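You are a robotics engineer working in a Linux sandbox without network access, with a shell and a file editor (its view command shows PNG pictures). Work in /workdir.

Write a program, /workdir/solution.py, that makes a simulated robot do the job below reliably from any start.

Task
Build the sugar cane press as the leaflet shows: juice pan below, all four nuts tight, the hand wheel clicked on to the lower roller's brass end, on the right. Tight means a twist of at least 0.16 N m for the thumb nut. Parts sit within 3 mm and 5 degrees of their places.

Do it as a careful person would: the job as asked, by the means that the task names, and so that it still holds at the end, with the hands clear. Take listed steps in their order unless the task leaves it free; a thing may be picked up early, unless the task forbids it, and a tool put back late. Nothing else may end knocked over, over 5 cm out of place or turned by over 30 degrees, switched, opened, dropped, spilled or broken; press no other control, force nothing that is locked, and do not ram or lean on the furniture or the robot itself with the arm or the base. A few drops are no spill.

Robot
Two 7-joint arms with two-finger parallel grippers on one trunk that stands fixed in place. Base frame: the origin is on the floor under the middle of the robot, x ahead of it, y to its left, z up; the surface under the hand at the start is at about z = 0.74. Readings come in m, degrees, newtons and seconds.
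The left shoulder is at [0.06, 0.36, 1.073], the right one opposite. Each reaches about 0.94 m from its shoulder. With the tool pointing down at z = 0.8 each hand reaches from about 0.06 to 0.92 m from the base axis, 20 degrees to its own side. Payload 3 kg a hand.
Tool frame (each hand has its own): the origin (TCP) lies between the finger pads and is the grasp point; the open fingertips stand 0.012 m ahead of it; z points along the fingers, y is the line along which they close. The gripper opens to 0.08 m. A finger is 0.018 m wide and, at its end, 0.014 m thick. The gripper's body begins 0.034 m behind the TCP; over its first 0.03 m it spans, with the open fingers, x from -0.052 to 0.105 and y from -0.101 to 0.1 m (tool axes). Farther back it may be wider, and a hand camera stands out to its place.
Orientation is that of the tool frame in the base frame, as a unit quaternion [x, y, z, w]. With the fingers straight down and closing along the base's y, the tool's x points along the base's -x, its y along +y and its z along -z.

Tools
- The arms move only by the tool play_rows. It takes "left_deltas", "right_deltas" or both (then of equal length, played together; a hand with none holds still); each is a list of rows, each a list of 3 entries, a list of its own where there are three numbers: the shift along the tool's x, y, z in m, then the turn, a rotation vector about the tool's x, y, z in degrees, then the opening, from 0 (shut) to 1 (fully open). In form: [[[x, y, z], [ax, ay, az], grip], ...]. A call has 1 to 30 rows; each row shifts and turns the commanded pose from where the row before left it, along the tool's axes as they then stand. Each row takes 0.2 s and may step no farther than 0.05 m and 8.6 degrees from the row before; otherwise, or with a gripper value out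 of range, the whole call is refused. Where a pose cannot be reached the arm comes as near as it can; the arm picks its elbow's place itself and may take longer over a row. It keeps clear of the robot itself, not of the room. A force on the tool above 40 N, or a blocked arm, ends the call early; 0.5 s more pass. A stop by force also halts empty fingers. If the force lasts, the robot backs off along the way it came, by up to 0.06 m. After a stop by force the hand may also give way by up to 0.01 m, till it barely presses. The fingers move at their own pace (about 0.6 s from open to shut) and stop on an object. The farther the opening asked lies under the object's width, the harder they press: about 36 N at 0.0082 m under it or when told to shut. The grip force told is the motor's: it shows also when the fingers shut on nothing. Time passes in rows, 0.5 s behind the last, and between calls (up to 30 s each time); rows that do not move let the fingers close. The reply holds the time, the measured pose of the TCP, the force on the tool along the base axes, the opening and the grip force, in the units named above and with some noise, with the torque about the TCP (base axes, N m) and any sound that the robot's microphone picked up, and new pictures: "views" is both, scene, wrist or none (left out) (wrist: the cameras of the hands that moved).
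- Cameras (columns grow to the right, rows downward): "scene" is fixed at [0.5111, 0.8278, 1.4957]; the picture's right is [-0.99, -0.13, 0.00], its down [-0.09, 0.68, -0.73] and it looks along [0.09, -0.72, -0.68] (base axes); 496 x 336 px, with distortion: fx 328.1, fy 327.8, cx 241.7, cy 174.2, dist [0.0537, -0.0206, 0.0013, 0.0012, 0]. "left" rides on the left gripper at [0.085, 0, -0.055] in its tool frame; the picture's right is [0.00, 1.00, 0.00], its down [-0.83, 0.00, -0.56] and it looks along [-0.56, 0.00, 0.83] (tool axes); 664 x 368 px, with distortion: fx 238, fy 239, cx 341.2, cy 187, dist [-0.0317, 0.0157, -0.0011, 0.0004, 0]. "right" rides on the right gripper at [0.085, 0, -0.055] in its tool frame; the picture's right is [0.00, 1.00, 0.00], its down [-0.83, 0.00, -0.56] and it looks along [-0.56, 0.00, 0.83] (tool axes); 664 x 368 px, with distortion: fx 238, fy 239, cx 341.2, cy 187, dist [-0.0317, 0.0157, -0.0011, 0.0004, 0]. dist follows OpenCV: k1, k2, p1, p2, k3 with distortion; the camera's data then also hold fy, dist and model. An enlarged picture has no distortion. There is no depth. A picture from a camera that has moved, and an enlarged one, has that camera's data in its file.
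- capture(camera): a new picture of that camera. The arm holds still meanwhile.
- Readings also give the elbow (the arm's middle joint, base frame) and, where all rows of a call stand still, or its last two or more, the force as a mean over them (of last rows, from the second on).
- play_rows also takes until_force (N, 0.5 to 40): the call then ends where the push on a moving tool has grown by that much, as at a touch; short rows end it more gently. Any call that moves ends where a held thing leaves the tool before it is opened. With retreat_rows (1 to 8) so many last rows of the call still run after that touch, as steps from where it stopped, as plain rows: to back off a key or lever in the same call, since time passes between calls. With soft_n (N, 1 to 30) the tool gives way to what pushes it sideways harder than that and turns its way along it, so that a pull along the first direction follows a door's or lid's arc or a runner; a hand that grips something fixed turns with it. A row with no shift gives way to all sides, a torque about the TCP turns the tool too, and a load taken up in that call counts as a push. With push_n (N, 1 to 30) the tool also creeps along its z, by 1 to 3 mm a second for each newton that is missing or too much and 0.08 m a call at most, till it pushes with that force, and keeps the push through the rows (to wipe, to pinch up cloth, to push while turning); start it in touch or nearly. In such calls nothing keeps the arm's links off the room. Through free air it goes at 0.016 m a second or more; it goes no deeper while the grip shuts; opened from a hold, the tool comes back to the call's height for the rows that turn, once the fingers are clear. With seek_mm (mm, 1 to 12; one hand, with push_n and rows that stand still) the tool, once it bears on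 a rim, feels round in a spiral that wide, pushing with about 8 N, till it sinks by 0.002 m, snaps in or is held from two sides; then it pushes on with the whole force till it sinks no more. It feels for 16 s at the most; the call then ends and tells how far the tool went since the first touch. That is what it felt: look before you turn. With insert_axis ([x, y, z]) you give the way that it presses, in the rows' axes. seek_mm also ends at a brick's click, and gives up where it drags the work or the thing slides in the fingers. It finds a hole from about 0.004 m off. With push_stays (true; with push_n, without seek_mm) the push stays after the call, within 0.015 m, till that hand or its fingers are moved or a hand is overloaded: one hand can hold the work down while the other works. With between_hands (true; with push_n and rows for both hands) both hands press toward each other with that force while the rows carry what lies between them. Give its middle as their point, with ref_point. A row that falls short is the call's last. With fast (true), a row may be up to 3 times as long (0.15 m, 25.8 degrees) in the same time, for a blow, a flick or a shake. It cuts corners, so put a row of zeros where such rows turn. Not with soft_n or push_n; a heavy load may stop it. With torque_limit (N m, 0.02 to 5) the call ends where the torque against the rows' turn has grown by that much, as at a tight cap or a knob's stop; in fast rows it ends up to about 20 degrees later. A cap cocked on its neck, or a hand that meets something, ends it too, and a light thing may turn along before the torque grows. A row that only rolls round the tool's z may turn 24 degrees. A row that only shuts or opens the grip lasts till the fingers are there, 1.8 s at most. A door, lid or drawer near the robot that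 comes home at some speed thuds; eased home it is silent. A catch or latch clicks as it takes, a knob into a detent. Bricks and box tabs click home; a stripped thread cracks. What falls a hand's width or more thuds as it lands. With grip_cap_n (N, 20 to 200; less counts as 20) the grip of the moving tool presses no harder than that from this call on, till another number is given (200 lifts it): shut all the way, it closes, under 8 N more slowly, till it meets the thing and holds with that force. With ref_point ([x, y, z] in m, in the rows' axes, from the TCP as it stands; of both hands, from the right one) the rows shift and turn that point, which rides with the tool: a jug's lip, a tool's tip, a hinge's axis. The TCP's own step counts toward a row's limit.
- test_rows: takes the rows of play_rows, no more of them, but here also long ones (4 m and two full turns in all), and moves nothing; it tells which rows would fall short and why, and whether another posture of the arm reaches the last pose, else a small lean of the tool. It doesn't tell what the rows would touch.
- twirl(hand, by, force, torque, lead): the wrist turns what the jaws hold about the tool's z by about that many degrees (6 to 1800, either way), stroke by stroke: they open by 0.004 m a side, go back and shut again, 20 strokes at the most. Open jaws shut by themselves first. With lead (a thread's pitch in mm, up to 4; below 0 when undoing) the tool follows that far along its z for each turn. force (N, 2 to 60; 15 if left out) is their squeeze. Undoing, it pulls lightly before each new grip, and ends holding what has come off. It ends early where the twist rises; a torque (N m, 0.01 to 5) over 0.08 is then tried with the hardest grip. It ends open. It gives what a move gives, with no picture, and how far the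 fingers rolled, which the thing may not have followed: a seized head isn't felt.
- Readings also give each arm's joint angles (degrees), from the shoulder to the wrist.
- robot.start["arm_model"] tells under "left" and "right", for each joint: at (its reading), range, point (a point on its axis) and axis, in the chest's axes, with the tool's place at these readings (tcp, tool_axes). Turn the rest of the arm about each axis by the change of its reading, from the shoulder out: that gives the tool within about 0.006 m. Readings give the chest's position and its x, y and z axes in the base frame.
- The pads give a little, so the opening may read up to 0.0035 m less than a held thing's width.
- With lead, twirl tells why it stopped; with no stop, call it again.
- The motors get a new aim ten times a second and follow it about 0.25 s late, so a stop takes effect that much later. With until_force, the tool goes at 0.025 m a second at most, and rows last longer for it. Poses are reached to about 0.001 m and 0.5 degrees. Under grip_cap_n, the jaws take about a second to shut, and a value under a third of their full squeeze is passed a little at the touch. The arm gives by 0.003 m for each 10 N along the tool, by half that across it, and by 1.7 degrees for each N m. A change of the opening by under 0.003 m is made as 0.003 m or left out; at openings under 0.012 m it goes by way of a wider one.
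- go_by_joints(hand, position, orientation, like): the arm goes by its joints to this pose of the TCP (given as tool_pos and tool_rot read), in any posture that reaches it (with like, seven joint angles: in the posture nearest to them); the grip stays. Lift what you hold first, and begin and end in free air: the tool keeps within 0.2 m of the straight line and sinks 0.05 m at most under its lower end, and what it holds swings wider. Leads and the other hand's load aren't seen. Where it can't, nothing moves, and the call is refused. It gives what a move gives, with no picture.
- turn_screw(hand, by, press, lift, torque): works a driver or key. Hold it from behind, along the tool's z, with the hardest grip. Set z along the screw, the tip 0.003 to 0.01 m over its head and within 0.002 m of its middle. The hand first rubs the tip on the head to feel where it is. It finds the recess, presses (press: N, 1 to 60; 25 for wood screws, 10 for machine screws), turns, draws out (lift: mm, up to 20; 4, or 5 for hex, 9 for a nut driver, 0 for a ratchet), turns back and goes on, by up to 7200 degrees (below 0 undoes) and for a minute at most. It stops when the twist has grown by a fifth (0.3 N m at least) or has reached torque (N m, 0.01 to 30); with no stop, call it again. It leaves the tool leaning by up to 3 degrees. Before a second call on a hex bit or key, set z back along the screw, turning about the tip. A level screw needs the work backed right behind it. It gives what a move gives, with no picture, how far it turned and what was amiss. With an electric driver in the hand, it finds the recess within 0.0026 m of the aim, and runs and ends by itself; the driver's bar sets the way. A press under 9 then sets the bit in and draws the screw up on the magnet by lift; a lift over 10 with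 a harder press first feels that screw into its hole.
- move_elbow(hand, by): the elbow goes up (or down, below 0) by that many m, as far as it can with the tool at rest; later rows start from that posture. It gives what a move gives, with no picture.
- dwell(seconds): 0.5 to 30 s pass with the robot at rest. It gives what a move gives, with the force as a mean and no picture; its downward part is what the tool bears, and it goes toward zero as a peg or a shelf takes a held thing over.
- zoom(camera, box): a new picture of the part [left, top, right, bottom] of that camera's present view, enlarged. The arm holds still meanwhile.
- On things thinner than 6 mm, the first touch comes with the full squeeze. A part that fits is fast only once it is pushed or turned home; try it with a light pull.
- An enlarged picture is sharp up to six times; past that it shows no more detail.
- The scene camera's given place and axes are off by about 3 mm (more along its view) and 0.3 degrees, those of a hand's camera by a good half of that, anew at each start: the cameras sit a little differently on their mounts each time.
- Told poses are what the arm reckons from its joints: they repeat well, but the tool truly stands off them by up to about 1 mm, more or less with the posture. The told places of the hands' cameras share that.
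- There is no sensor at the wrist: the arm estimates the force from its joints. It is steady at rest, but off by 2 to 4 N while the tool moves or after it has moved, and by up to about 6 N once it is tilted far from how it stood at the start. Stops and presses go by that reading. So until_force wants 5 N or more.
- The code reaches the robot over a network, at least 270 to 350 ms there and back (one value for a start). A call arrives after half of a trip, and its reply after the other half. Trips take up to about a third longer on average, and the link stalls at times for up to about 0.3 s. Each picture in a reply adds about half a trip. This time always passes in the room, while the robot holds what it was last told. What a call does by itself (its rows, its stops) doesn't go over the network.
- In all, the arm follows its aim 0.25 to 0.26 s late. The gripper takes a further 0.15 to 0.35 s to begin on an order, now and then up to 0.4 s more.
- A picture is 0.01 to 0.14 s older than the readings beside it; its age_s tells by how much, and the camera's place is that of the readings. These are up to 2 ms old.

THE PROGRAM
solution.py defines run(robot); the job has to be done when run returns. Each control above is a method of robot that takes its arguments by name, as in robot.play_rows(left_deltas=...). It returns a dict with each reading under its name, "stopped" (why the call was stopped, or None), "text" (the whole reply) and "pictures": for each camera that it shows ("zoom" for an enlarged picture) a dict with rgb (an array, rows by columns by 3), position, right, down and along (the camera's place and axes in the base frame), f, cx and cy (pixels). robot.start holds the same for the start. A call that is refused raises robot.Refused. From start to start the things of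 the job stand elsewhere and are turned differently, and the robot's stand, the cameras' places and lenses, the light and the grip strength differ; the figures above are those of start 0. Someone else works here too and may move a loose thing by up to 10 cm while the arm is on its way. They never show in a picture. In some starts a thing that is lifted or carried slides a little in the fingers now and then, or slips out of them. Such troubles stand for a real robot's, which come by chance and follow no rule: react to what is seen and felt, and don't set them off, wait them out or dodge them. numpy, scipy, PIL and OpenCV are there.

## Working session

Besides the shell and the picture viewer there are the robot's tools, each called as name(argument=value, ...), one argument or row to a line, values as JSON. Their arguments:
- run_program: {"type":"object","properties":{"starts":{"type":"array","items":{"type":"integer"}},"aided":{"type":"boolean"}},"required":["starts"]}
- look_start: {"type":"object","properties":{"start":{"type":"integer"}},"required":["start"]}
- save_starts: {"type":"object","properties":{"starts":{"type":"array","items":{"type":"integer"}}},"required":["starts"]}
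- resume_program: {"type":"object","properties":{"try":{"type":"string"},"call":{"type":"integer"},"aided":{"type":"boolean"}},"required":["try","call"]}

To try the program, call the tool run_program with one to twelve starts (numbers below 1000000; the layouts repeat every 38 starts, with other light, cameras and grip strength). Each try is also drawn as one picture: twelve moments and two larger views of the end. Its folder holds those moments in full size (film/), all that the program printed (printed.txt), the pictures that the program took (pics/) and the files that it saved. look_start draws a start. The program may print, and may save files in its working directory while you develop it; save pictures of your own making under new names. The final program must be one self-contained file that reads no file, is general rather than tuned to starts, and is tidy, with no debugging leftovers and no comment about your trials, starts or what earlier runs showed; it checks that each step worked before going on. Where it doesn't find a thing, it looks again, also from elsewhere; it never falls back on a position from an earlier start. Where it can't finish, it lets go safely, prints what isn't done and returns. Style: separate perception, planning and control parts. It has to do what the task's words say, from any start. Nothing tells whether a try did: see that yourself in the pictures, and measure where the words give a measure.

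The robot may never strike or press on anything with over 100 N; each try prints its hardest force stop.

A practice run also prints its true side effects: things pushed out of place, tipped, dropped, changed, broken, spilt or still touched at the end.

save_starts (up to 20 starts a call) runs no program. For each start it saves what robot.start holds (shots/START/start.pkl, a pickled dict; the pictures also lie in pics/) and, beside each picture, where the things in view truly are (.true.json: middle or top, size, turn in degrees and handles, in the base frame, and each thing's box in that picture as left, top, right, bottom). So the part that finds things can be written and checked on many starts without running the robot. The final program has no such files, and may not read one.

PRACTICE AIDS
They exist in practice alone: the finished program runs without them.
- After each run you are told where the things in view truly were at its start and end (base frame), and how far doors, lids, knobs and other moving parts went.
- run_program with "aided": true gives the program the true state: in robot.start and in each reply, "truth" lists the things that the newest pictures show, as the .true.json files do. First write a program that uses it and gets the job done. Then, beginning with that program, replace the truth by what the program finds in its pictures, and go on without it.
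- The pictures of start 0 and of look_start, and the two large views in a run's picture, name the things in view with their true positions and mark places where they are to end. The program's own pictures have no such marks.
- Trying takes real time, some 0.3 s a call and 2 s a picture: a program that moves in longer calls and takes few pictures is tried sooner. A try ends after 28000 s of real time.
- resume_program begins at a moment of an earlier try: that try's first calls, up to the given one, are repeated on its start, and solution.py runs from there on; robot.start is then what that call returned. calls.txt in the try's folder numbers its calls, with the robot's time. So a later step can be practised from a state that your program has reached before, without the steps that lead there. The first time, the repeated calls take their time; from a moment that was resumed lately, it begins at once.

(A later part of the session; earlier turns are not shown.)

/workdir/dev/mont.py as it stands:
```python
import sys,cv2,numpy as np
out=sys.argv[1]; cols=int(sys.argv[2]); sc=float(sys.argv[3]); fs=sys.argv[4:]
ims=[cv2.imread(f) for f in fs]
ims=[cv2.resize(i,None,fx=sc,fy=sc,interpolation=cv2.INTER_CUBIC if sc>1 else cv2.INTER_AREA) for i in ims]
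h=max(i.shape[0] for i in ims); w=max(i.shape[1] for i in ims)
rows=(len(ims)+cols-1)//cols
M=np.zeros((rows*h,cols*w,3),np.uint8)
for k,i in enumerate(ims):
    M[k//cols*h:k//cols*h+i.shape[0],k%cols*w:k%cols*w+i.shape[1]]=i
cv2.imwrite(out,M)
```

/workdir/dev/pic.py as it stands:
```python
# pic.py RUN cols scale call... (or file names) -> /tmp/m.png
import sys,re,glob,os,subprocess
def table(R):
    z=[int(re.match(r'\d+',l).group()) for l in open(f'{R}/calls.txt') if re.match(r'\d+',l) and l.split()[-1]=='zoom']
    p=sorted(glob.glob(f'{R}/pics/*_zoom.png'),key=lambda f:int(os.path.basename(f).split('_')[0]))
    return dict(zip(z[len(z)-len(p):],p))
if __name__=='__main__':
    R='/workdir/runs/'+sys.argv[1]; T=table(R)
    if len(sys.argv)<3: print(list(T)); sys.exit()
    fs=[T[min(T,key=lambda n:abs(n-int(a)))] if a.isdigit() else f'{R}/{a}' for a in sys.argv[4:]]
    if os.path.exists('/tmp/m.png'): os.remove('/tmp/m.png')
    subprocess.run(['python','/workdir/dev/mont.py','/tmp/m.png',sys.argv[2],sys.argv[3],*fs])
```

```bash
cd /workdir; wc -l src/*; cat src/f_job.py
```

```text
    99 src/a_geometry.py
   223 src/b_parts.py
   563 src/c_perception.py
   811 src/d_planning.py
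   177 src/e_control.py
   623 src/f_job.py
  2496 total


# ============================================================================
# The job
# ============================================================================

ATTEMPTS = 30   # moves and tries that one step may take


class Hands:
    """The two hands; one has the table while the other waits out of its way."""

    def __init__(self, robot, arms, scene):
        self.both = {side: Hand(robot, side, arm) for side, arm in arms.items()}
        self.scene = scene
        self.busy = None

    def go(self, hand, pose):
        if not hand.travel(pose, self.scene.room()):
            raise Trouble(f"there is no free way for the {hand.side} hand")

    def go_to_any(self, hand, poses):
        """Goes to the first of the poses that is easy to get to; tells whether there was one."""
        arm, room = hand.arm, self.scene.room()
        for pose in poses:
            posture = arm.may_reach(pose) and room.hand_gap(pose, hand.width) > 0.02 and arm.reach_afresh(pose)
            if posture and arm.strain(posture) < 1.2 and room.wrist_gap(posture) > 0.02 and hand.travel(pose, room):
                return True
        return False

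    def park(self, hand):
        side = np.sign(hand.arm.shoulder[1])
        self.go(hand, placed(pointing(-side * 45), hand.arm.shoulder + (0.28, side * 0.28, 0.02)))

    def use(self, side):
        hand = self.both[side]
        if self.busy is not hand:
            self.park(next(other for other in self.both.values() if other is not hand))
            self.busy = hand
        return hand

    def use_near(self, point):
        return self.use(self.busy.side if abs(point[1]) < 0.08 else "left" if point[1] > 0 else "right")


class Scout:
    """Takes the cameras round and keeps the scene up to date."""

    def __init__(self, hands, scene):
        self.hands, self.scene = hands, scene

    # ---- The first look ----

    def find_frame(self):
        for side, x, y in (("left", 0.66, 0.08), ("right", 0.66, -0.10), ("left", 0.55, 0.35), ("right", 0.55, -0.35)):
            hand = self.hands.use(side)
            finds = search(hand.view(), [FRAME]) if self.hands.go_to_any(hand, viewpoints((x, y, TABLE), 0.47)) else []
            if finds:
                pose = max(finds, key=lambda find: find.sureness).pose
                self.scene.frame = pose if pose[0, 0] > 0 else pose @ turn(Z, 180)
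                return
        raise Trouble("the press frame is not in sight")

    def calibrate(self, hand):
        """Fits the camera's seat and the frame's pose to close views of the empty frame."""
        frame, views = self.scene.frame, []
        side = np.sign(hand.arm.shoulder[1])
        for headings, tilts, height in (((180, 170 * -side), (38, 25), 0.187),
                                        ((-90 * side, -120 * side), (5, 20), 0.12),
                                        ((0, 40 * side, -40 * side), (20, 5, -10), 0.12)):
            if self.hands.go_to_any(hand, viewpoints(carry(frame, (0, 0, height)), 0.36 - height, tilts, headings, 4)):
                hand.rest()
                views.append(hand.view(carry(frame, FRAME.corners)))
        result = fit(views, FRAME.solids, frame, (0.004, 0.004, 0, 0, 0, 1), (0.006, 0.003, 0.0015, 0.001),
                     camera_freedom=(0.0015,) * 3 + (0.2,) * 3)
        if result.score < 0.4:
            raise Trouble("the frame does not match its pictures")
        hand.correction = hand.correction @ result.correction
        hand.frame = self.scene.frame = result.pose

    def survey(self):
        scene, views = self.scene, []
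        self.find_frame()
        for side in sorted(self.hands.both, key=lambda side: side != self.hands.busy.side):
            hand = self.hands.use(side)
            self.calibrate(hand)
            for x, y in ((0.03, 0.10), (-0.05, 0.33)):
                point = carry(scene.frame, (x, np.sign(hand.arm.shoulder[1]) * y, 0))
                if self.hands.go_to_any(hand, viewpoints(point, 0.41)):
                    views.append(hand.view())
        if not views:
            raise Trouble("the hands get to no view of the table")
        scene.leaflet = locate_leaflet(views, scene.frame)
        for view in views:
            scene.add([thing for thing in search(self.masked(view), LOOSE_KINDS) if scene.is_on_table(thing.position)])
        scene.note_stands()
        scene.ground, scene.strangers = read_ground(views, scene.frame, scene.outlines())

    def masked(self, view, things=(), margin=0.004):
        """The view with the leaflet's drawings and these things left out."""
        if self.scene.leaflet is not None:
            view.hide(carry(self.scene.leaflet, LEAFLET.corners), 0.004)
        for thing in things:
            for corners, _ in thing.kind.solids:
                view.hide(carry(thing.pose, corners), margin)
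        return view

    # ---- Looking again ----

    def close_views(self, thing):
        """Pictures of a part from two sides, as far as a hand gets there."""
        hand, scene, length = self.hands.use_near(thing.position), self.scene, thing.kind.length
        room, across = scene.room(thing), bearing_of(thing.pose[:3, 0]) + 90 * (thing.kind not in (*ROLLERS, WHEEL))
        headings = sorted(range(-180, 180, 30), key=lambda heading: abs(np.sin(np.radians(heading - across))))
        twins = [other for other in scene.things
                 if other.kind is thing.kind and distance(other.pose, thing.pose) > 0.018]
        for _ in range(2):
            poses = [pose for span in (0.15 + 0.7 * length, 0.29)
                     for pose in viewpoints(thing.position, span, (-12, 8, 28, 45), headings, 6)
                     if room.lets_see(pose, thing)]
            if self.hands.go_to_any(hand, sorted(poses, key=lambda pose: not scene.is_backdrop(pose, thing))):
                around = thing.position + box(*[(-0.8 * length, 0.8 * length)] * 2, (0, 0))
                yield self.masked(hand.view(around), twins, 0)
                headings = [heading for heading in headings if abs(wrap(heading - lean_and_heading(hand.pose)[1])) > 50]

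    def examine(self, thing, trust=0.0):
        """Puts in the place of a guess what close looks show there, and gives that or None."""
        scene = self.scene
        scene.things += [thing] * (thing not in scene.things)
        try:
            views = list(self.close_views(thing))
        finally:
            scene.things.remove(thing)
        found = views and recognise(views, thing.kind, thing.pose, trust)
        if not found or not scene.is_on_table(found.position):
            return None
        scene.add([found])
        return found

    def sees_in_seat(self, kind, seat):
        pose = self.scene.frame @ seat
        hand, room = self.hands.use_near(pose[:3, 3]), self.scene.room()
        headings = (90, 120, 60, 150) if seat[1, 3] < 0 else (-90, -120, -60, -150)   # with the table behind it
        poses = (tool for tool in viewpoints(pose[:3, 3], 0.24, (-12, 8, 28), headings + HEADINGS)
                 if room.lets_see(tool, Thing(kind, pose)))
        return self.hands.go_to_any(hand, poses) and is_present(hand.view(carry(pose, kind.corners)), kind, pose, 0.15)

    def lookouts(self, place, headings):
        """Wide views of the table: round one place first, then of all of it."""
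        points = [carry(self.scene.frame, (x, side * y, 0))
                  for x, y in ((0.03, 0.10), (-0.05, 0.33), (-0.25, 0.12), (0.02, 0.58)) for side in SIDES]
        points.sort(key=lambda point: (point[1] * place[1] < 0, np.linalg.norm(point - place)))
        for point in [np.array([*place[:2], TABLE])] + points:
            hand = self.hands.use_near(point)
            if self.hands.go_to_any(hand, viewpoints(point, 0.36, headings=headings)):
                yield hand.view()

    def look_again(self, place, headings):
        """Looks round a place, and on from there till every part is accounted for."""
        scene, tried = self.scene, []
        for view in self.lookouts(place, headings):
            scene.things = [thing for thing in scene.things if thing.seated or not is_gone(view, thing)]
            for kind in scene.missing():
                ground = table_mask(view) * (1 - self.masked(view, scene.things).hidden)
                finds = [Thing(kind, pose) for pose in rough_finds(view, kind, ground, kind.rests)
                         if scene.is_on_table(pose[:3, 3])]
                for find in finds[:3]:
                    if kind in scene.missing() and sum(distance(find.pose, other) < 0.025 for other in tried) < 2:
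                        tried.append(find.pose)
                        self.examine(find)
            if not scene.missing():
                return


class Fitter:
    """Carries out the planner's moves and checks each of them."""

    def __init__(self, hands, scout, scene):
        self.hands, self.scout, self.scene = hands, scout, scene
        self.stance = None     # the one that is being tried
        self.way_back = None   # the pose from which the hand went in, while it is in
        self.doubted = []      # poses at which the hand came for a part and did not see it

    def carry_out(self, move):
        """Makes a move; tells whether it brought a part to its seat."""
        if isinstance(move, Drag):
            self.drag(move)
            return False
        hand = self.take(move)
        if move.to_seat:
            seatings = {PAN: self.seat_pan, NUT: self.seat_nut, WHEEL: self.seat_wheel}
            seatings.get(move.thing.kind, self.seat_by_lowering)(hand, move)
        else:
            self.put_down(hand, move.put)
        return move.to_seat

    def go_in_at(self, hand, stance):
        """Brings the hand before a stance. The arm picks its elbow's place itself, so that is checked there."""
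        self.stance, room = stance, self.scene.room()
        self.hands.go(hand, stance.outer)
        if hand.is_cramped(stance.inner, room):
            if not hand.travel_afresh(stance.outer, room) or hand.is_cramped(stance.inner, room):
                raise Trouble(f"there is no room for the {hand.side} wrist")
        self.way_back = hand.aim

    def come_out(self, hand, way):
        hand.move(moved(hand.aim, way), stride=0.02 if hand.load else 0.03)
        self.way_back = None

    def back_off(self):
        """Takes the hand out of a trouble, the way it came or else a little upward."""
        hand, pose, self.way_back = self.hands.busy, self.way_back, None
        if pose is None:
            pose = moved(hand.aim, Z * np.clip(OPEN_AIR - hand.aim[2, 3], 0.001, 0.04))
        hand.feel(pose, 15, 0.01)

    # ---- On the table ----

    def approach(self, thing, stance, opening):
        """Goes over a part and looks from close by; gives the hand and its pose for where the part really lies."""
        hand, scene = self.hands.use(stance.side), self.scene
        hand.opening = opening
        self.go_in_at(hand, stance)
        view = hand.view()
        seen = confirm(view, thing.kind, thing.pose)
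        if not seen or distance(seen.pose, thing.pose) > 0.012 or swing(seen.pose, thing.pose) > 6:
            # Where close looks have since found the part in the very same place, it is this view that is poor.
            seen = thing if any(distance(pose, thing.pose) < 0.003 for pose in self.doubted) else None
            self.doubted.append(thing.pose)
        gone = [other for other in scene.loose() if (seen is None if other is thing else is_gone(view, other))]
        if gone:
            scene.things = [other for other in scene.things if other not in gone]
            raise Trouble(f"the {gone[-1].kind.name} is not where it was")
        tool, thing.pose = seen.pose @ inverse(thing.pose) @ stance.tool, seen.pose
        if scene.room(thing).hand_gap(tool, opening) < WORK_MARGIN / 3:
            raise Trouble(f"there is less room round the {thing.kind.name} than it seemed")
        scene.things.remove(thing)
        return hand, tool

    @staticmethod
    def grasp(hand, tool, kind, width):
        """Goes the last bit of the way to a part and shuts the fingers on it."""
        if hand.feel(tool):
            raise Trouble(f"the hand touched something on its way to the {kind.name}")
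        hand.set_opening(0)
        if abs(hand.width - width) > min(0.004, 0.75 * width):
            hand.set_opening(width + JAW_ROOM)
            raise Trouble(f"the fingers missed the {kind.name}")

    def take(self, transfer):
        kind, width = transfer.thing.kind, transfer.grip.width
        hand, tool = self.approach(transfer.thing, transfer.take, width + JAW_ROOM)
        hand.move(moved(tool, 0.6 * way_up(kind, tool)))
        self.grasp(hand, tool, kind, width)
        # The fingers centre the part between them; along them and across, it stays where it lay.
        hand.load = Load(kind, moved(transfer.load.pose, (inverse(hand.pose) @ tool)[:3, 3] * (1, 0, 1)), hand.width)
        self.way_back = moved(hand.aim, Z * HOVER)
        self.come_out(hand, Z * HOVER)
        return hand

    def inspect_load(self, hand):
        """Finds from a picture how the part really lies in the fingers."""
        load = hand.load
        if load.kind not in (PAN, *ROLLERS):   # their polish mirrors too much for that
            pose = hand.pose @ load.pose
            load.pose = inverse(hand.pose) @ fit_in_hand(hand.view(carry(pose, load.kind.corners)), load.kind, pose)

    def tool_for(self, hand, part, stance):
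        """The tool pose that puts the held part at a pose, from a fresh look; it has to be near the planned one."""
        self.inspect_load(hand)
        tool = part @ inverse(hand.load.pose)
        if distance(tool, stance.tool) > 0.009 or swing(tool, stance.tool) > 10:
            raise Slip(f"the {hand.load.kind.name} has shifted in the fingers")
        return tool

    def let_go(self, hand, way_out):
        hand.load = None
        hand.set_opening(hand.width + RELEASE_ROOM + 0.001)
        self.come_out(hand, way_out)

    def put_down(self, hand, stance):
        kind = hand.load.kind
        self.go_in_at(hand, stance)
        tool = self.tool_for(hand, stance.part, stance)
        hand.move(moved(tool, Z * 0.03))
        hand.feel(moved(tool, -Z * 0.006), stride=0.003)
        self.let_go(hand, way_up(kind, tool))
        self.scout.examine(Thing(kind, settled(kind, stance.part)), trust=0.4)

    def drag(self, drag):
        thing, scene, motion = drag.thing, self.scene, drag.motion
        if HANDLING[thing.kind].tippy:
            motion = blend(np.eye(4), motion, min(STROKE / distance(np.eye(4), motion), 1))
        hand, tool = self.approach(thing, drag.press, drag.opening)
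        hand.move(moved(tool, Z * 0.025))
        if thing.kind is WHEEL:
            hand.feel(tool)
            hand.set_opening(0)
            if abs(thing.pose[2, 1]) < 0.5:
< truncated lines 307-317 >
...cout.examine(Thing(thing.kind, motion @ thing.pose), trust=0.4)
        if found and distance(found.pose, thing.pose) < 0.3 * distance(motion @ thing.pose, thing.pose) - 0.0001:
            raise Trouble(f"the {thing.kind.name} did not follow the hand")

    # ---- In the press ----

    def tries(self, hand, transfer, offsets):
        """Brings the part before its seat and gives, from a fresh look for each try, the tool pose that seats it.

        The hand draws back between the tries. They end early where the part has caught hold.
        """
        name = hand.load.kind.name
        self.go_in_at(hand, transfer.put)
        for offset in offsets:
            tool = moved(self.tool_for(hand, self.seat_for(hand, transfer), transfer.put), offset)
            hand.move(moved(tool, HANDLING[hand.load.kind].entry))
            self.way_back = hand.aim
            yield tool
            if hand.feel(self.way_back, 15, 0.01):
                return
        raise Trouble(f"the {name} does not go to its seat")

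    def seat_for(self, hand, transfer):
        """The part's seat as this hand sees the frame."""
        return hand.frame @ inverse(self.scene.frame) @ transfer.put.part

    def check_seat(self, hand, transfer):
        """Takes a picture of the seat and notes the part there, if it shows."""
        kind, seat = transfer.thing.kind, self.seat_for(hand, transfer)
        view = hand.view(carry(seat, kind.corners))
        if not is_present(view, kind, seat):
            raise Trouble(f"the {kind.name} did not stay in its seat")
        self.scene.things.append(Thing(kind, transfer.put.part, seated=True))

    def lower(self, hand, transfer, gate, offsets):
        """Lowers the part to its seat. Where it lands on the gate, that high over the seat, it tries beside."""
        short = transfer.put.short
        for tool in self.tries(hand, transfer, offsets):
            hand.move(moved(tool, Z * (gate + 0.007)))
            hand.feel(moved(tool, Z * (short or -0.006)))
            if hand.pose[2, 3] - tool[2, 3] < (short + gate) / 2:
                break

    def seat_by_lowering(self, hand, transfer):
        entry = HANDLING[hand.load.kind].entry
        if hand.load.kind in BEARINGS:
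            self.lower(hand, transfer, entry[2] - 0.018, [0.0009 * way for way in (0 * X, 0 * X, X, -X, Y, -Y)])
        else:
            self.lower(hand, transfer, ROLLER_RADIUS, [Y * across for across in both_ways(0, 0.002, 0.004)])
        if hand.load.kind is PLAIN_ROLLER:   # the other one is centred when the wheel goes on
            self.centre_roller(hand)
        self.let_go(hand, entry - Z * transfer.put.short)
        self.check_seat(hand, transfer)

    @staticmethod
    def centre_roller(hand):
        """Feels how far the roller slides each way between its bearings and leaves it in the middle."""
        start, ends = moved(hand.aim, Z * 0.001), []
        for side in SIDES:
            hand.feel(moved(start, Y * side * 0.013), stride=0.002)
            ends.append(hand.pose[1, 3])
        for _ in range(4):
            miss = np.mean(ends) - hand.pose[1, 3]
            if abs(miss) < 0.0006:
                break
            hand.nudge(Y * miss)

    def seat_pan(self, hand, transfer):
        self.lower(hand, transfer, PEDESTAL_TOP - PLATE_TOP, [Y * across for across in both_ways(0, 0.002, 0.004)])
        tool = hand.aim
        self.let_go(hand, HANDLING[PAN].entry)
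        if not self.centres_pan(hand, transfer, tool):
            raise Trouble("the juice pan did not stay in the press")

    def centres_pan(self, hand, transfer, tool):
        """Nothing guides the pan closely, so it is taken again and shifted till a picture shows it in its place.

        Near its seat, it is taken at the tool pose in which it was let go. Tells whether it is in the press at all.
        """
        seat, entry, grip = self.seat_for(hand, transfer), HANDLING[PAN].entry, transfer.grip
        for shifts in range(5):
            seen = fit_pan(hand.view(carry(seat, PAN.corners) + Z * 0.004), seat, hand.frame)
            if seen is None:
                return False
            if distance(seen, seat) < (0.0015 if shifts < 3 else 0.0025) and swing(seen, seat) < 3:
                self.scene.things.append(Thing(PAN, transfer.put.part, seated=True))
                return True
            error = inverse(seat) @ seen
            level = seat @ shift(*error[:2, 3]) @ turn(Z, bearing_of(error[:3, 0]))
            if distance(seen, seat) > 0.005:
                tool = placed(level @ grip.pose, (seen @ grip.pose)[:3, 3])
            self.way_back, hand.opening = hand.aim, grip.width + JAW_ROOM
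            hand.move(moved(tool, entry), moved(tool, Z * 0.035))
            self.grasp(hand, tool, PAN, grip.width)
            lifted = moved(hand.aim, Z * 0.002)
            hand.move(lifted, seat @ inverse(level) @ lifted, stride=0.01)
            hand.feel(moved(hand.aim, -Z * 0.02), stride=0.003)
            tool = hand.aim
            self.let_go(hand, entry)
        raise Trouble("the juice pan does not get to its place")

    def seat_nut(self, hand, transfer):
        """Sets the nut on its stud, where it sinks a little before the thread begins, and runs it down tight."""
        for tool in self.tries(hand, transfer, [0 * X] * 3):
            on_tip = moved(tool, Z * (STUD_TOP - CLAMP_TOP))
            hand.move(moved(on_tip, Z * 0.007))
            hand.feel(moved(on_tip, -Z * 0.011), stride=0.002)
            if on_tip[2, 3] - hand.pose[2, 3] < 0.003:
                hand.seek(-Z, 0.004)
            if 0.003 < on_tip[2, 3] - hand.pose[2, 3] < 0.009:
                break
        self.tighten(hand, transfer, hand.pose @ hand.load.pose @ transfer.grip.pose)

    def tighten(self, hand, transfer, start):
        """Runs the nut down its stud. The tool creeps off as it turns, so it is set back over the stud now and then."""
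        hand.load, run = None, max(start[2, 3] - transfer.put.tool[2, 3], 0)
        for turns in np.arange(0, 13, 1.5):
            roll = turn(Z, bearing_of((inverse(start) @ hand.pose)[:3, 0]))
            centred = moved(start @ roll, -Z * min(turns * NUT_PITCH / 1000, run))
            if distance(centred, hand.pose) > 0.0018 or swing(centred, hand.pose) > 1.5:
                hand.set_opening(transfer.grip.width + JAW_ROOM)
                hand.move(centred)
            stopped = hand.twirl(by=540, force=15, torque=0.22, lead=NUT_PITCH)
            if "torque" in stopped or hand.width < EMPTY:
                break
        if "torque" not in stopped:
            hand.set_opening(0)
            hand.load = replace(transfer.load, width=hand.width) if hand.width > EMPTY else None
            raise Trouble("the thumb nut does not come tight")
        hand.twirl(by=20, force=15, torque=0.3, lead=NUT_PITCH)
        self.come_out(hand, Z * 0.045)
        self.check_seat(hand, transfer)

    def finds_in_seat(self, transfer):
        """Tells whether the pan, a roller or a nut is at its seat; the pan is then centred and a nut tightened."""
        hand, start = self.hands.use(transfer.put.side), moved(transfer.put.tool, Z * 0.004)
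        hand.opening = transfer.grip.width + JAW_ROOM
        self.go_in_at(hand, transfer.put)
        if transfer.thing.kind is PAN:
            return self.centres_pan(hand, transfer, transfer.put.tool)
        if not hand.feel(start):
            hand.set_opening(0)
        is_there = abs(hand.width - transfer.grip.width) < 0.004
        if is_there and transfer.thing.kind is NUT:
            self.tighten(hand, transfer, start)
        else:
            self.let_go(hand, (self.way_back - hand.aim)[:3, 3])
            self.scene.things += [Thing(transfer.thing.kind, transfer.put.part, seated=True)] * int(is_there)
        return is_there

    def seat_wheel(self, hand, transfer):
        """Slides the wheel on, pushes till it clicks and tries it with a pull.

        The roller has some play along its axis; it is left in the middle of that.
        """
        for tool in self.tries(hand, transfer, [0.0015 * way for way in (0 * X, Z, -Z, X, -X)]):
            before_tip = moved(tool, Y * (SHOULDER - BRASS_END - 0.007))
            hand.move(before_tip)
            idle = hand.force[1]
            hand.feel(moved(tool, Y * 0.004), stride=0.003)
            if hand.pose[1, 3] > tool[1, 3] - 0.008:
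                break
            hand.move(before_tip, stride=0.005)
        for _ in range(3):
            far, near = self.push_till_click(hand, idle), self.pull_lightly(hand, idle)
            if near > far - 0.012:
                break
        else:
            raise Trouble("the hand wheel does not click on")
        for _ in range(20):
            if hand.pose[1, 3] > (near + far) / 2 - 0.0007:
                break
            hand.nudge(Y * (0.002 if hand.force[1] > idle + 2 else 0.001))
        self.let_go(hand, way_up(WHEEL, tool))
        self.check_seat(hand, transfer)

    @staticmethod
    def push_till_click(hand, idle):
        """Pushes harder and harder to the left; tells how far the tool got."""
        hand.sounds = ""
        for _ in range(25):
            if "snap" in hand.sounds or np.linalg.norm(hand.force) > 36:
                break
            hand.nudge(Y * (0.003 if idle - hand.force[1] < 15 else 0.0015))
        far = hand.pose[1, 3]
        hand.nudge(Y * (far - hand.aim[1, 3]))
        return far

    @staticmethod
    def pull_lightly(hand, idle):
        """Pulls to the right till something holds, or past all play; tells how far the tool got."""
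        start = hand.pose[1, 3]
        for _ in range(15):
            if hand.force[1] - idle > 9 or hand.pose[1, 3] < start - 0.014:
                break
            hand.nudge(Y * -0.002)
        return hand.pose[1, 3]


class Job:
    """Goes through the leaflet's steps and deals with what goes wrong."""

    def __init__(self, robot):
        chest = shift(*robot.start["chest position"])
        chest[:3, :3] = np.array(robot.start["chest axes"]).T
        arms = {side: Arm(model, chest) for side, model in robot.start["arm_model"].items()}
        self.scene = Scene()
        self.planner = Planner(arms, self.scene)
        self.hands = Hands(robot, arms, self.scene)
        self.scout = Scout(self.hands, self.scene)
        self.fitter = Fitter(self.hands, self.scout, self.scene)
        self.trouble_spot = None   # where something went wrong, till it has been looked at

    def attempt(self, action, *arguments):
        """What the action gives, or None where it ran into trouble."""
        fitter = self.fitter
        fitter.stance = None
        try:
            return action(*arguments)
        except Trouble as trouble:
            print(f"Trouble: {trouble}.")
            if fitter.stance and not isinstance(trouble, Slip):
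                self.planner.failed.append(fitter.stance)
        if self.hands.busy:
            self.trouble_spot = self.hands.busy.pose[:3, 3]
            with contextlib.suppress(Trouble):
                fitter.back_off()
        return None

    def survey(self):
        self.scout.survey()
        self.trouble_spot = self.scene.frame[:3, 3] if self.scene.missing() else None
        return True

    def unload(self):
        """Sets down what the hand still holds after a trouble."""
        hand = self.hands.busy
        if hand.load:
            stance = next(self.planner.set_downs(hand.side, hand.load, hand.pose[:3, 3]), None)
            if stance is None:
                raise Trouble(f"there is no place for the {hand.load.kind.name}")
            self.fitter.put_down(hand, stance)

    def adopt(self, kind, seat):
        """Accepts a lost part that turns out to be in its seat."""
        if kind not in self.scene.missing() or not (kind is PAN or self.scout.sees_in_seat(kind, seat)):
            return False
        if kind in (PAN, *ROLLERS, NUT):
            transfer = self.planner.seat_visit(kind, seat)
            return transfer is not None and self.fitter.finds_in_seat(transfer)
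        self.scene.things.append(Thing(kind, self.scene.frame @ seat, seated=True))
        return True

    def recover(self, kind, seat):
        """Looks round, from several sides while a part is lost; tells whether it has turned up in its seat."""
        spot = self.hands.busy.pose[:3, 3] if self.trouble_spot is None else self.trouble_spot
        over_seat = np.linalg.norm((spot - carry(self.scene.frame, seat[:3, 3]))[:2]) < 0.1
        self.trouble_spot = None
        if kind is PAN and over_seat and self.adopt(kind, seat):
            return True
        for headings in (HEADINGS, HEADINGS[::-1], HEADINGS[5:]):
            self.scout.look_again(spot, headings)
            if not self.scene.missing():
                break
            if (over_seat or kind is PAN) and self.adopt(kind, seat):
                return True
        return False

    def advance(self, kind, seat):
        """Makes the next move of a step. True: the part is in its seat; False: there is no way to get it there."""
        self.unload()
        if (self.trouble_spot is not None or not self.scene.loose(kind)) and self.recover(kind, seat):
            return True
        move = self.planner.next_move(kind, seat, self.hands.busy.side)
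        if move is None:
            self.planner.forget()
            if not all([self.scout.examine(thing) for thing in self.scene.loose(kind)]):
                raise Trouble(f"the {kind.name} is not where it was")
            move = self.planner.next_move(kind, seat, self.hands.busy.side)
        if move is None:
            return False
        if self.fitter.carry_out(move):
            return True
        if isinstance(move, Transfer):
            self.planner.visited.append(move.put.part)
        return None

    def insist(self, attempts, action, *arguments):
        """Repeats an action till it says yes or no."""
        outcomes = (self.attempt(action, *arguments) for _ in range(attempts))
        return next((outcome for outcome in outcomes if outcome is not None), False)

    def withdraw(self):
        """Leaves the table with empty hands; a part that has no place is lowered till it rests."""
        hand = self.hands.busy
        if hand and hand.load:
            self.attempt(self.unload)
        if hand and hand.load:
            hand.feel(placed(hand.aim, (*hand.aim[:2, 3], TABLE)))
            self.fitter.let_go(hand, Z * HOVER)
        if hand:
            self.hands.park(self.hands.busy)
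        return True


def run(robot):
    job = Job(robot)
    steps = [(kind, seat) for kind, handling in HANDLING.items() for seat in handling.seats]
    if job.insist(3, job.survey):
        while steps and job.insist(ATTEMPTS, job.advance, *steps[0]):
            steps.pop(0)
            job.planner.forget()
    job.insist(3, job.withdraw)
    print("Not fitted: " + ", ".join(kind.name for kind, _ in steps) if steps else "The press is built.")
```

```bash
cd /workdir; export OMP_NUM_THREADS=1; python dev/pic.py 050_start417 3 0.6 58 66 78 81 134 137 2>&1 | tail -3; ls runs/050_start417/pics | head -40
```

```text
000_left.json
000_left.png
000_right.json
000_right.png
000_scene.json
000_scene.png
006_zoom.json
006_zoom.png
010_zoom.json
010_zoom.png
016_zoom.json
016_zoom.png
021_zoom.json
021_zoom.png
025_zoom.json
025_zoom.png
028_zoom.json
028_zoom.png
036_zoom.json
036_zoom.png
041_zoom.json
041_zoom.png
046_zoom.json
046_zoom.png
050_zoom.json
050_zoom.png
053_zoom.json
053_zoom.png
057_zoom.json
057_zoom.png
072_zoom.json
072_zoom.png
083_zoom.json
083_zoom.png
093_zoom.json
093_zoom.png
098_zoom.json
098_zoom.png
101_zoom.json
101_zoom.png
```

View /tmp/m.png

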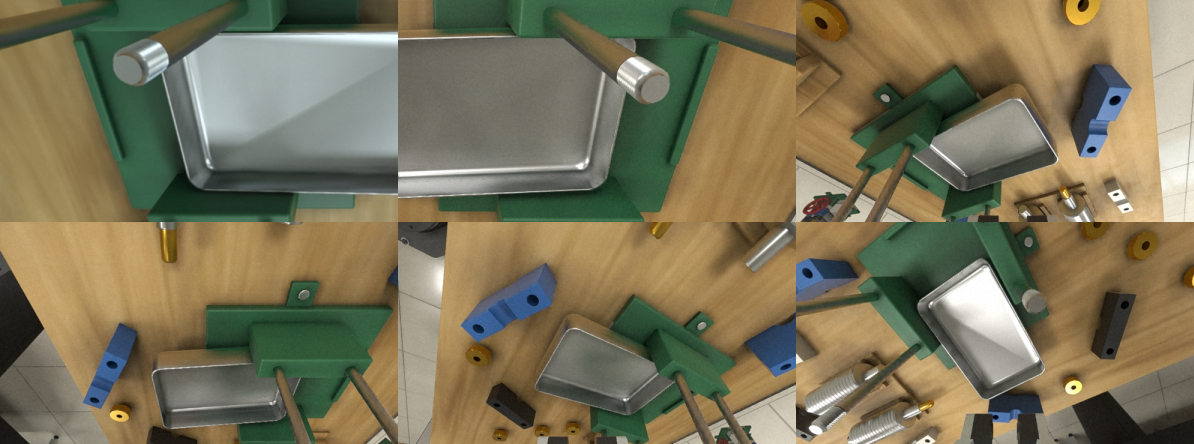

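```bash
cd /workdir; cat src/b_parts.py; grep -n "def fit_pan" -A32 src/c_perception.py
```

```text
# ============================================================================
# The press and its parts
#
# Axes of the frame and of every seated part: x away from the robot, y to the
# left along the rollers, z up. The frame's origin lies on the table.
# ============================================================================

TABLE = 0.74
PLATE_TOP = 0.012
PEDESTAL_TOP = 0.070
STUD_TOP = 0.187
STUD_X, STUD_Y, STUD_RADIUS = 0.030, 0.062, 0.004
BOTTOM_HEIGHT, SPACER_HEIGHT, CLAMP_HEIGHT = 0.022, 0.050, 0.032
LOWER_AXIS = PEDESTAL_TOP + BOTTOM_HEIGHT
UPPER_AXIS = LOWER_AXIS + SPACER_HEIGHT
CLAMP_TOP = UPPER_AXIS + CLAMP_HEIGHT
NUT_HEIGHT, NUT_RADIUS = 0.017, 0.0136
NUT_PITCH = 1.25   # millimetres
ROLLER_RADIUS, SHOULDER, BRASS_END = 0.022, 0.082, 0.102
RIM, RIM_TUBE, HUB_RADIUS, HUB_FACE, CAP_FACE = 0.0523, 0.0062, 0.0123, 0.014, 0.0157
PAN_X, PAN_Y, PAN_HEIGHT = 0.075, 0.049, 0.030
LEAFLET_WIDTH, LEAFLET_DEPTH, LEAFLET_HEIGHT = 0.42, 0.155, 0.265
SIDES = (-1, 1)


@dataclass(eq=False)
class Kind:
    """A sort of part: what a camera sees of it, and the room that it takes."""
    name: str
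    count: int
    shade: str            # the colour by which it is searched for
    solids: list          # (corners of a convex piece, its colour)
    balls: np.ndarray     # rows of x, y, z, radius that cover its surface
    rests: list           # poses in which it can lie on the table, the usual one first
    size: float           # its narrow side as seen from above
    notches: tuple = ()   # a bearing's notched faces: -1 below, 1 above

    @property
    def corners(self):
        return np.vstack([corners for corners, _ in self.solids])

    @property
    def length(self):
        return np.ptp(self.corners, axis=0).max()


@dataclass(eq=False)
class Thing:
    kind: Kind
    pose: np.ndarray
    sureness: float = 1.0
    seated: bool = False

    @property
    def position(self):
        return self.pose[:3, 3]

    def balls(self):
        return carry_balls(self.pose, self.kind.balls)


def carry_balls(pose, balls):
    return np.column_stack([carry(pose, balls[:, :3]), balls[:, 3]])


def rod(start, end, radius, gap=0.004):
    count = int(np.linalg.norm(np.subtract(end, start)) / gap) + 2
    return np.column_stack([np.linspace(start, end, count), np.full(count, radius)])


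def shell(x, y, z, gap=0.005):
    """Balls of no size over the faces of a box."""
    ticks = [np.linspace(low, high, int(abs(high - low) / gap) + 2) for low, high in (x, y, z)]
    grid = np.array(list(itertools.product(*ticks)))
    outer = np.isin(grid[:, 0], x) | np.isin(grid[:, 1], y) | np.isin(grid[:, 2], z)
    return np.column_stack([grid[outer], np.zeros(outer.sum())])


def resting(solids, *turns):
    """The poses in which a shape, turned in these ways, just touches the table."""
    corners = np.vstack([corners for corners, _ in solids])
    return [moved(pose, -Z * carry(pose, corners)[:, 2].min()) for pose in turns]


UPRIGHT, UPSIDE_DOWN, ON_SIDE, ON_END = np.eye(4), turn(X, 180), turn(X, 90), turn(Y, 90)


def stud_tip(x, y):
    profile = [(STUD_TOP - 0.0138, 0.0041), (STUD_TOP - 0.0015, 0.0041), (STUD_TOP - 0.0005, 0.0033)]
    return lathe(Z, profile, (x, y, 0), 16)


def make_frame():
    """Its edges are rounded, so the green solids are a little smaller than the room that it takes."""
    solids = [(box((-0.0872, 0.0872), (-0.0842, 0.0842), (0, 0.0107)), "green")]
    balls = [shell((-0.088, 0.088), (-0.085, 0.085), (0, PLATE_TOP), gap=0.012)]
    for side in SIDES:
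        lug = (-0.0112, 0.0112), (side * 0.0842, side * 0.1061), (0, 0.005)
        solids += [(box((-0.0442, 0.0442), (side * 0.054, side * 0.072), (0.0107, 0.066)), "green"),
                   (box(*lug), "green")]
        balls += [shell((-0.045, 0.045), (side * 0.052, side * 0.072), (PLATE_TOP, PEDESTAL_TOP)), shell(*lug)]
        for end in SIDES:
            x, y = end * STUD_X, side * STUD_Y
            solids.append((stud_tip(x, y), "grey"))
            balls.append(rod((x, y, PEDESTAL_TOP), (x, y, STUD_TOP - 0.003), STUD_RADIUS))
    return Kind("frame", 1, "green", solids, np.vstack(balls), [UPRIGHT], 0.17)


def make_bearing(name, height, shade, notches):
    top, bleed = height / 2, 0 if shade == "white" else 0.00025   # light eats into the outline of a dark part
    across, waist = (bleed - 0.01, 0.01 - bleed), [face * (top - 0.007 * (face in notches)) for face in SIDES]
    solids = [(box((end * 0.009, end * (0.042 - bleed)), across, (-top, top)), shade) for end in SIDES]
    solids.append((box((-0.009, 0.009), across, waist), shade))
    solids += [(lathe(Z, [(face * top, 0.00475 - bleed / 2)], (end * STUD_X, 0, 0), 24), "hole")
               for end in SIDES for face in SIDES]
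    turns = [UPRIGHT, ON_SIDE, ON_END] + [UPSIDE_DOWN] * (len(notches) == 1)
    balls = shell((-0.042, 0.042), (-0.01, 0.01), (-top, top))
    return Kind(name, 2, shade, solids, balls, resting(solids, *turns), 0.02, notches)


def make_roller(name, driven):
    """Polished flanks and ends mirror the table, so the grey part is slimmer and shorter than the roller."""
    left = 0.0745
    right = SHOULDER if driven else left
    solids = [(lathe(Y, [(-0.0495, 0.0185), (0.0495, 0.0185)], sides=16), "grey"),
              (lathe(Y, [(-right, 0.0065), (left, 0.0065)], sides=16), "grey")]
    balls = [rod((0, -0.072, 0), (0, 0.072, 0), 0.008)]
    for angle in range(0, 360, 20):
        balls.append(carry_balls(turn(Y, angle), rod((0, -0.05, ROLLER_RADIUS), (0, 0.05, ROLLER_RADIUS), 0, 0.007)))
    if driven:
        profile = [(-SHOULDER, 0.0055), (0.002 - BRASS_END, 0.0055), (-BRASS_END, 0.004)]
        solids.append((lathe(Y, profile, sides=16), "brass"))
        balls.append(rod((0, -0.076, 0), (0, 0.005 - BRASS_END, 0), 0.007))
    rests = [shift(z=0.030), shift(z=ROLLER_RADIUS)]
    return Kind(name, 1, "grey", solids, np.vstack(balls), rests, 0.037)


def make_nut():
    top = NUT_HEIGHT / 2
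    solids = [(lathe(Z, [(0.005 - top, 0.0131), (top, 0.0131)]), "brass"),
              (lathe(Z, [(-top, 0.0081), (0.005 - top, 0.0081)], sides=16), "brass"),
              *((lathe(Z, [(face * top, 0.0042)], sides=24), "hole") for face in SIDES)]
    rim = lathe(Z, [(-0.003, 0.014), (top, 0.014), (top, 0.007), (-top, 0.009)], sides=16)
    rests = resting(solids, UPRIGHT, UPSIDE_DOWN, ON_END, turn(Y, 45))
    return Kind("thumb nut", 4, "brass", solids, np.column_stack([rim, np.zeros(len(rim))]), rests, 0.027)


def make_wheel():
    section = lathe(X, [(0, RIM_TUBE)], (0, 0, RIM), 12)
    solids = [(np.vstack([carry(turn(Y, angle), section), carry(turn(Y, angle + 12), section)]), "red")
              for angle in range(0, 360, 12)]
    spoke = lathe(Z, [(HUB_RADIUS, 0.004), (RIM, 0.004)], sides=8)
    solids += [(carry(turn(Y, angle), spoke), "red") for angle in range(0, 360, 60)]
    solids.append((lathe(Y, [(-0.011, HUB_RADIUS), (HUB_FACE, HUB_RADIUS)], sides=24), "red"))
    solids.append((lathe(Y, [(-0.011, 0.008), (-CAP_FACE, 0.008)], sides=24), "brass"))
    rim, web = lathe(Y, [(0, RIM)], sides=72), lathe(Y, [(0, 0.025), (0, 0.038)], sides=24)
    balls = np.vstack([np.column_stack([rim, np.full(len(rim), RIM_TUBE + 0.0007)]),
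                       np.column_stack([web, np.full(len(web), 0.004)]),
                       rod((0, -0.004, 0), (0, 0.002, 0), 0.0135)])
    return Kind("hand wheel", 1, "red", solids, balls,
                [shift(z=0.0645), *resting(solids, turn(X, -90), ON_SIDE)], 0.013)


def make_pan():
    top = PAN_HEIGHT / 2
    mouth = np.vstack([lathe(Z, [(top, 0.01)], (end * (PAN_X - 0.01), side * (PAN_Y - 0.01), 0), 16)
                       for end in SIDES for side in SIDES])
    balls = shell((-PAN_X, PAN_X), (-PAN_Y, PAN_Y), (-top, top))
    rim = (np.abs(balls[:, 0]) == PAN_X) | (np.abs(balls[:, 1]) == PAN_Y)
    return Kind("juice pan", 1, "grey", [(mouth, "grey")], balls[rim | (balls[:, 2] == -top)], [shift(z=top)], 0.098)


def make_leaflet():
    half = LEAFLET_WIDTH / 2
    corners = np.array([(x, y, z) for x, z in ((0, 0), (LEAFLET_DEPTH, LEAFLET_HEIGHT)) for y in (-half, half)])
    lines = [rod((0, y, 0), (LEAFLET_DEPTH, y, LEAFLET_HEIGHT), 0.004, 0.015) for y in np.linspace(-half, half, 29)]
    stand = [rod((0.19, y, 0), (0.19, y, 0.2), 0.01, 0.02) for y in (-half, half)]
    return Kind("leaflet", 1, "grey", [(corners, "grey")], np.vstack(lines + stand), [UPRIGHT], 0.2)


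FRAME = make_frame()
LEAFLET = make_leaflet()
PAN = make_pan()
BOTTOM = make_bearing("bottom bearing", BOTTOM_HEIGHT, "white", (1,))
SPACER = make_bearing("spacer bearing", SPACER_HEIGHT, "blue", (-1, 1))
CLAMP = make_bearing("clamp bearing", CLAMP_HEIGHT, "black", (-1,))
DRIVE_ROLLER = make_roller("drive roller", True)
PLAIN_ROLLER = make_roller("plain roller", False)
NUT = make_nut()
WHEEL = make_wheel()
BEARINGS = (BOTTOM, SPACER, CLAMP)
ROLLERS = (DRIVE_ROLLER, PLAIN_ROLLER)
LOOSE_KINDS = (PAN, WHEEL, *ROLLERS, *BEARINGS, NUT)

# What a part stands in at the start, in the part's own axes.
STANDS = {WHEEL: np.vstack([shell((-0.05, 0.05), (-0.033, 0.037), (-0.065, -0.058), gap=0.008),
                            shell((-0.05, 0.05), (-0.017, 0.021), (-0.058, -0.031), gap=0.008)]),
          **dict.fromkeys(ROLLERS, np.vstack([shell((-0.03, 0.03), (-0.06, 0.06), (-0.030, -0.022), gap=0.008),
                                              shell((-0.025, 0.025), (-0.046, 0.046), (-0.022, -0.014), gap=0.008)]))}

# The hand, in tool axes: the camera's mount, and boxes and rods round what can touch.
CAMERA = shift(0.085, 0, -0.055) @ turn(Y, -34.29) @ turn(Z, 90)
FLANGE = 0.207
HAND_BOXES = [
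    ((-0.021, 0.021), (-0.103, 0.103), (-0.060, -0.034)),
    ((-0.029, 0.029), (-0.103, 0.103), (-0.150, -0.060)),
    ((-0.047, 0.047), (-0.047, 0.047), (-0.150, -0.100)),
    ((0.0, 0.092), (-0.030, 0.030), (-0.150, -0.108)),
    ((-0.053, -0.025), (-0.045, 0.045), (-0.086, -0.044)),
]
HAND_RODS = [
    ((0.093, -0.002, -0.067), (0.093, 0.002, -0.067), 0.019),
    ((0.084, 0, -0.073), (0.030, 0, -0.094), 0.0065),
    ((0, 0, -0.160), (0, 0, -0.240), 0.052),
]


def finger_boxes(opening):
    steps = (0.0095, 0.0145, (-0.010, 0.012)), (0.011, 0.021, (-0.017, -0.010)), (0.012, 0.027, (-0.034, -0.017))
    return [((-wide, wide), tuple(sorted((side * opening / 2, side * (opening / 2 + thick)))), along)
            for side in SIDES for wide, thick, along in steps]
367:def fit_pan(view, seat, frame):
368-    """The pose of the pan on the plate, or None. Away from its seat, it rides with one end on a rib.
369-
370-    It is measured from the frame in the same picture; each of the two hides some of the other.
371-    """
372-    fingers = view.hidden.copy()
373-    for corners, _ in FRAME.solids:
374-        if corners[:, 2].max() > PAN_HEIGHT:
375-            view.hide(carry(frame, corners), 0.002)
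376-    starts = [seat] + [seat @ shift(end * off, 0, 0.004) @ turn(Y, -3 * end) for end in SIDES for off in (0.013, 0.028)]
377-    fits = [fit([view], PAN.solids, start, (0.008, 0.003, 0, 0, 0, 3), (0.012, 0.006, 0.003, 0.0015, 0.001))
378-            for start in starts]
379-    pan = max(fits[:1] + [other for other in fits[1:] if distance(other.pose, seat) > 0.007],
380-              key=lambda option: option.score).pose
381-    if not is_present(view, PAN, pan):
382-        return None
383-    view.hidden = fingers
384-    view.hide(carry(pan, PAN.balls[:, :3]), 0.003)
385-    seen = fit([view], FRAME.solids, frame, (0.003, 0.003, 0, 0, 0, 1), (0.004, 0.002, 0.001)).pose
386-    return frame @ inverse(seen) @ pan
387-
388-
389-def confirm(view, kind, pose):
390-    """Fits a part near a pose on the table and checks its telling marks; gives a Thing or None."""
391-    pose = fit_on_table([view], kind, pose).pose
392-    sureness, marks = overlap(view, kind, pose), holes(view, kind, pose)
393-    if sureness < LEAST_OVERLAP[kind.shade]:
394-        return None
395-    if len(marks):
396-        contrast, face = marks[:, 0].min(), marks[:, 1].mean()
397-        if contrast < 0.15 or (abs(pose[2, 2]) > 0.9 and kind is (BOTTOM if face < 0.1 else CLAMP)):
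398-            return None
399-    elif kind in (*BEARINGS, NUT):
```

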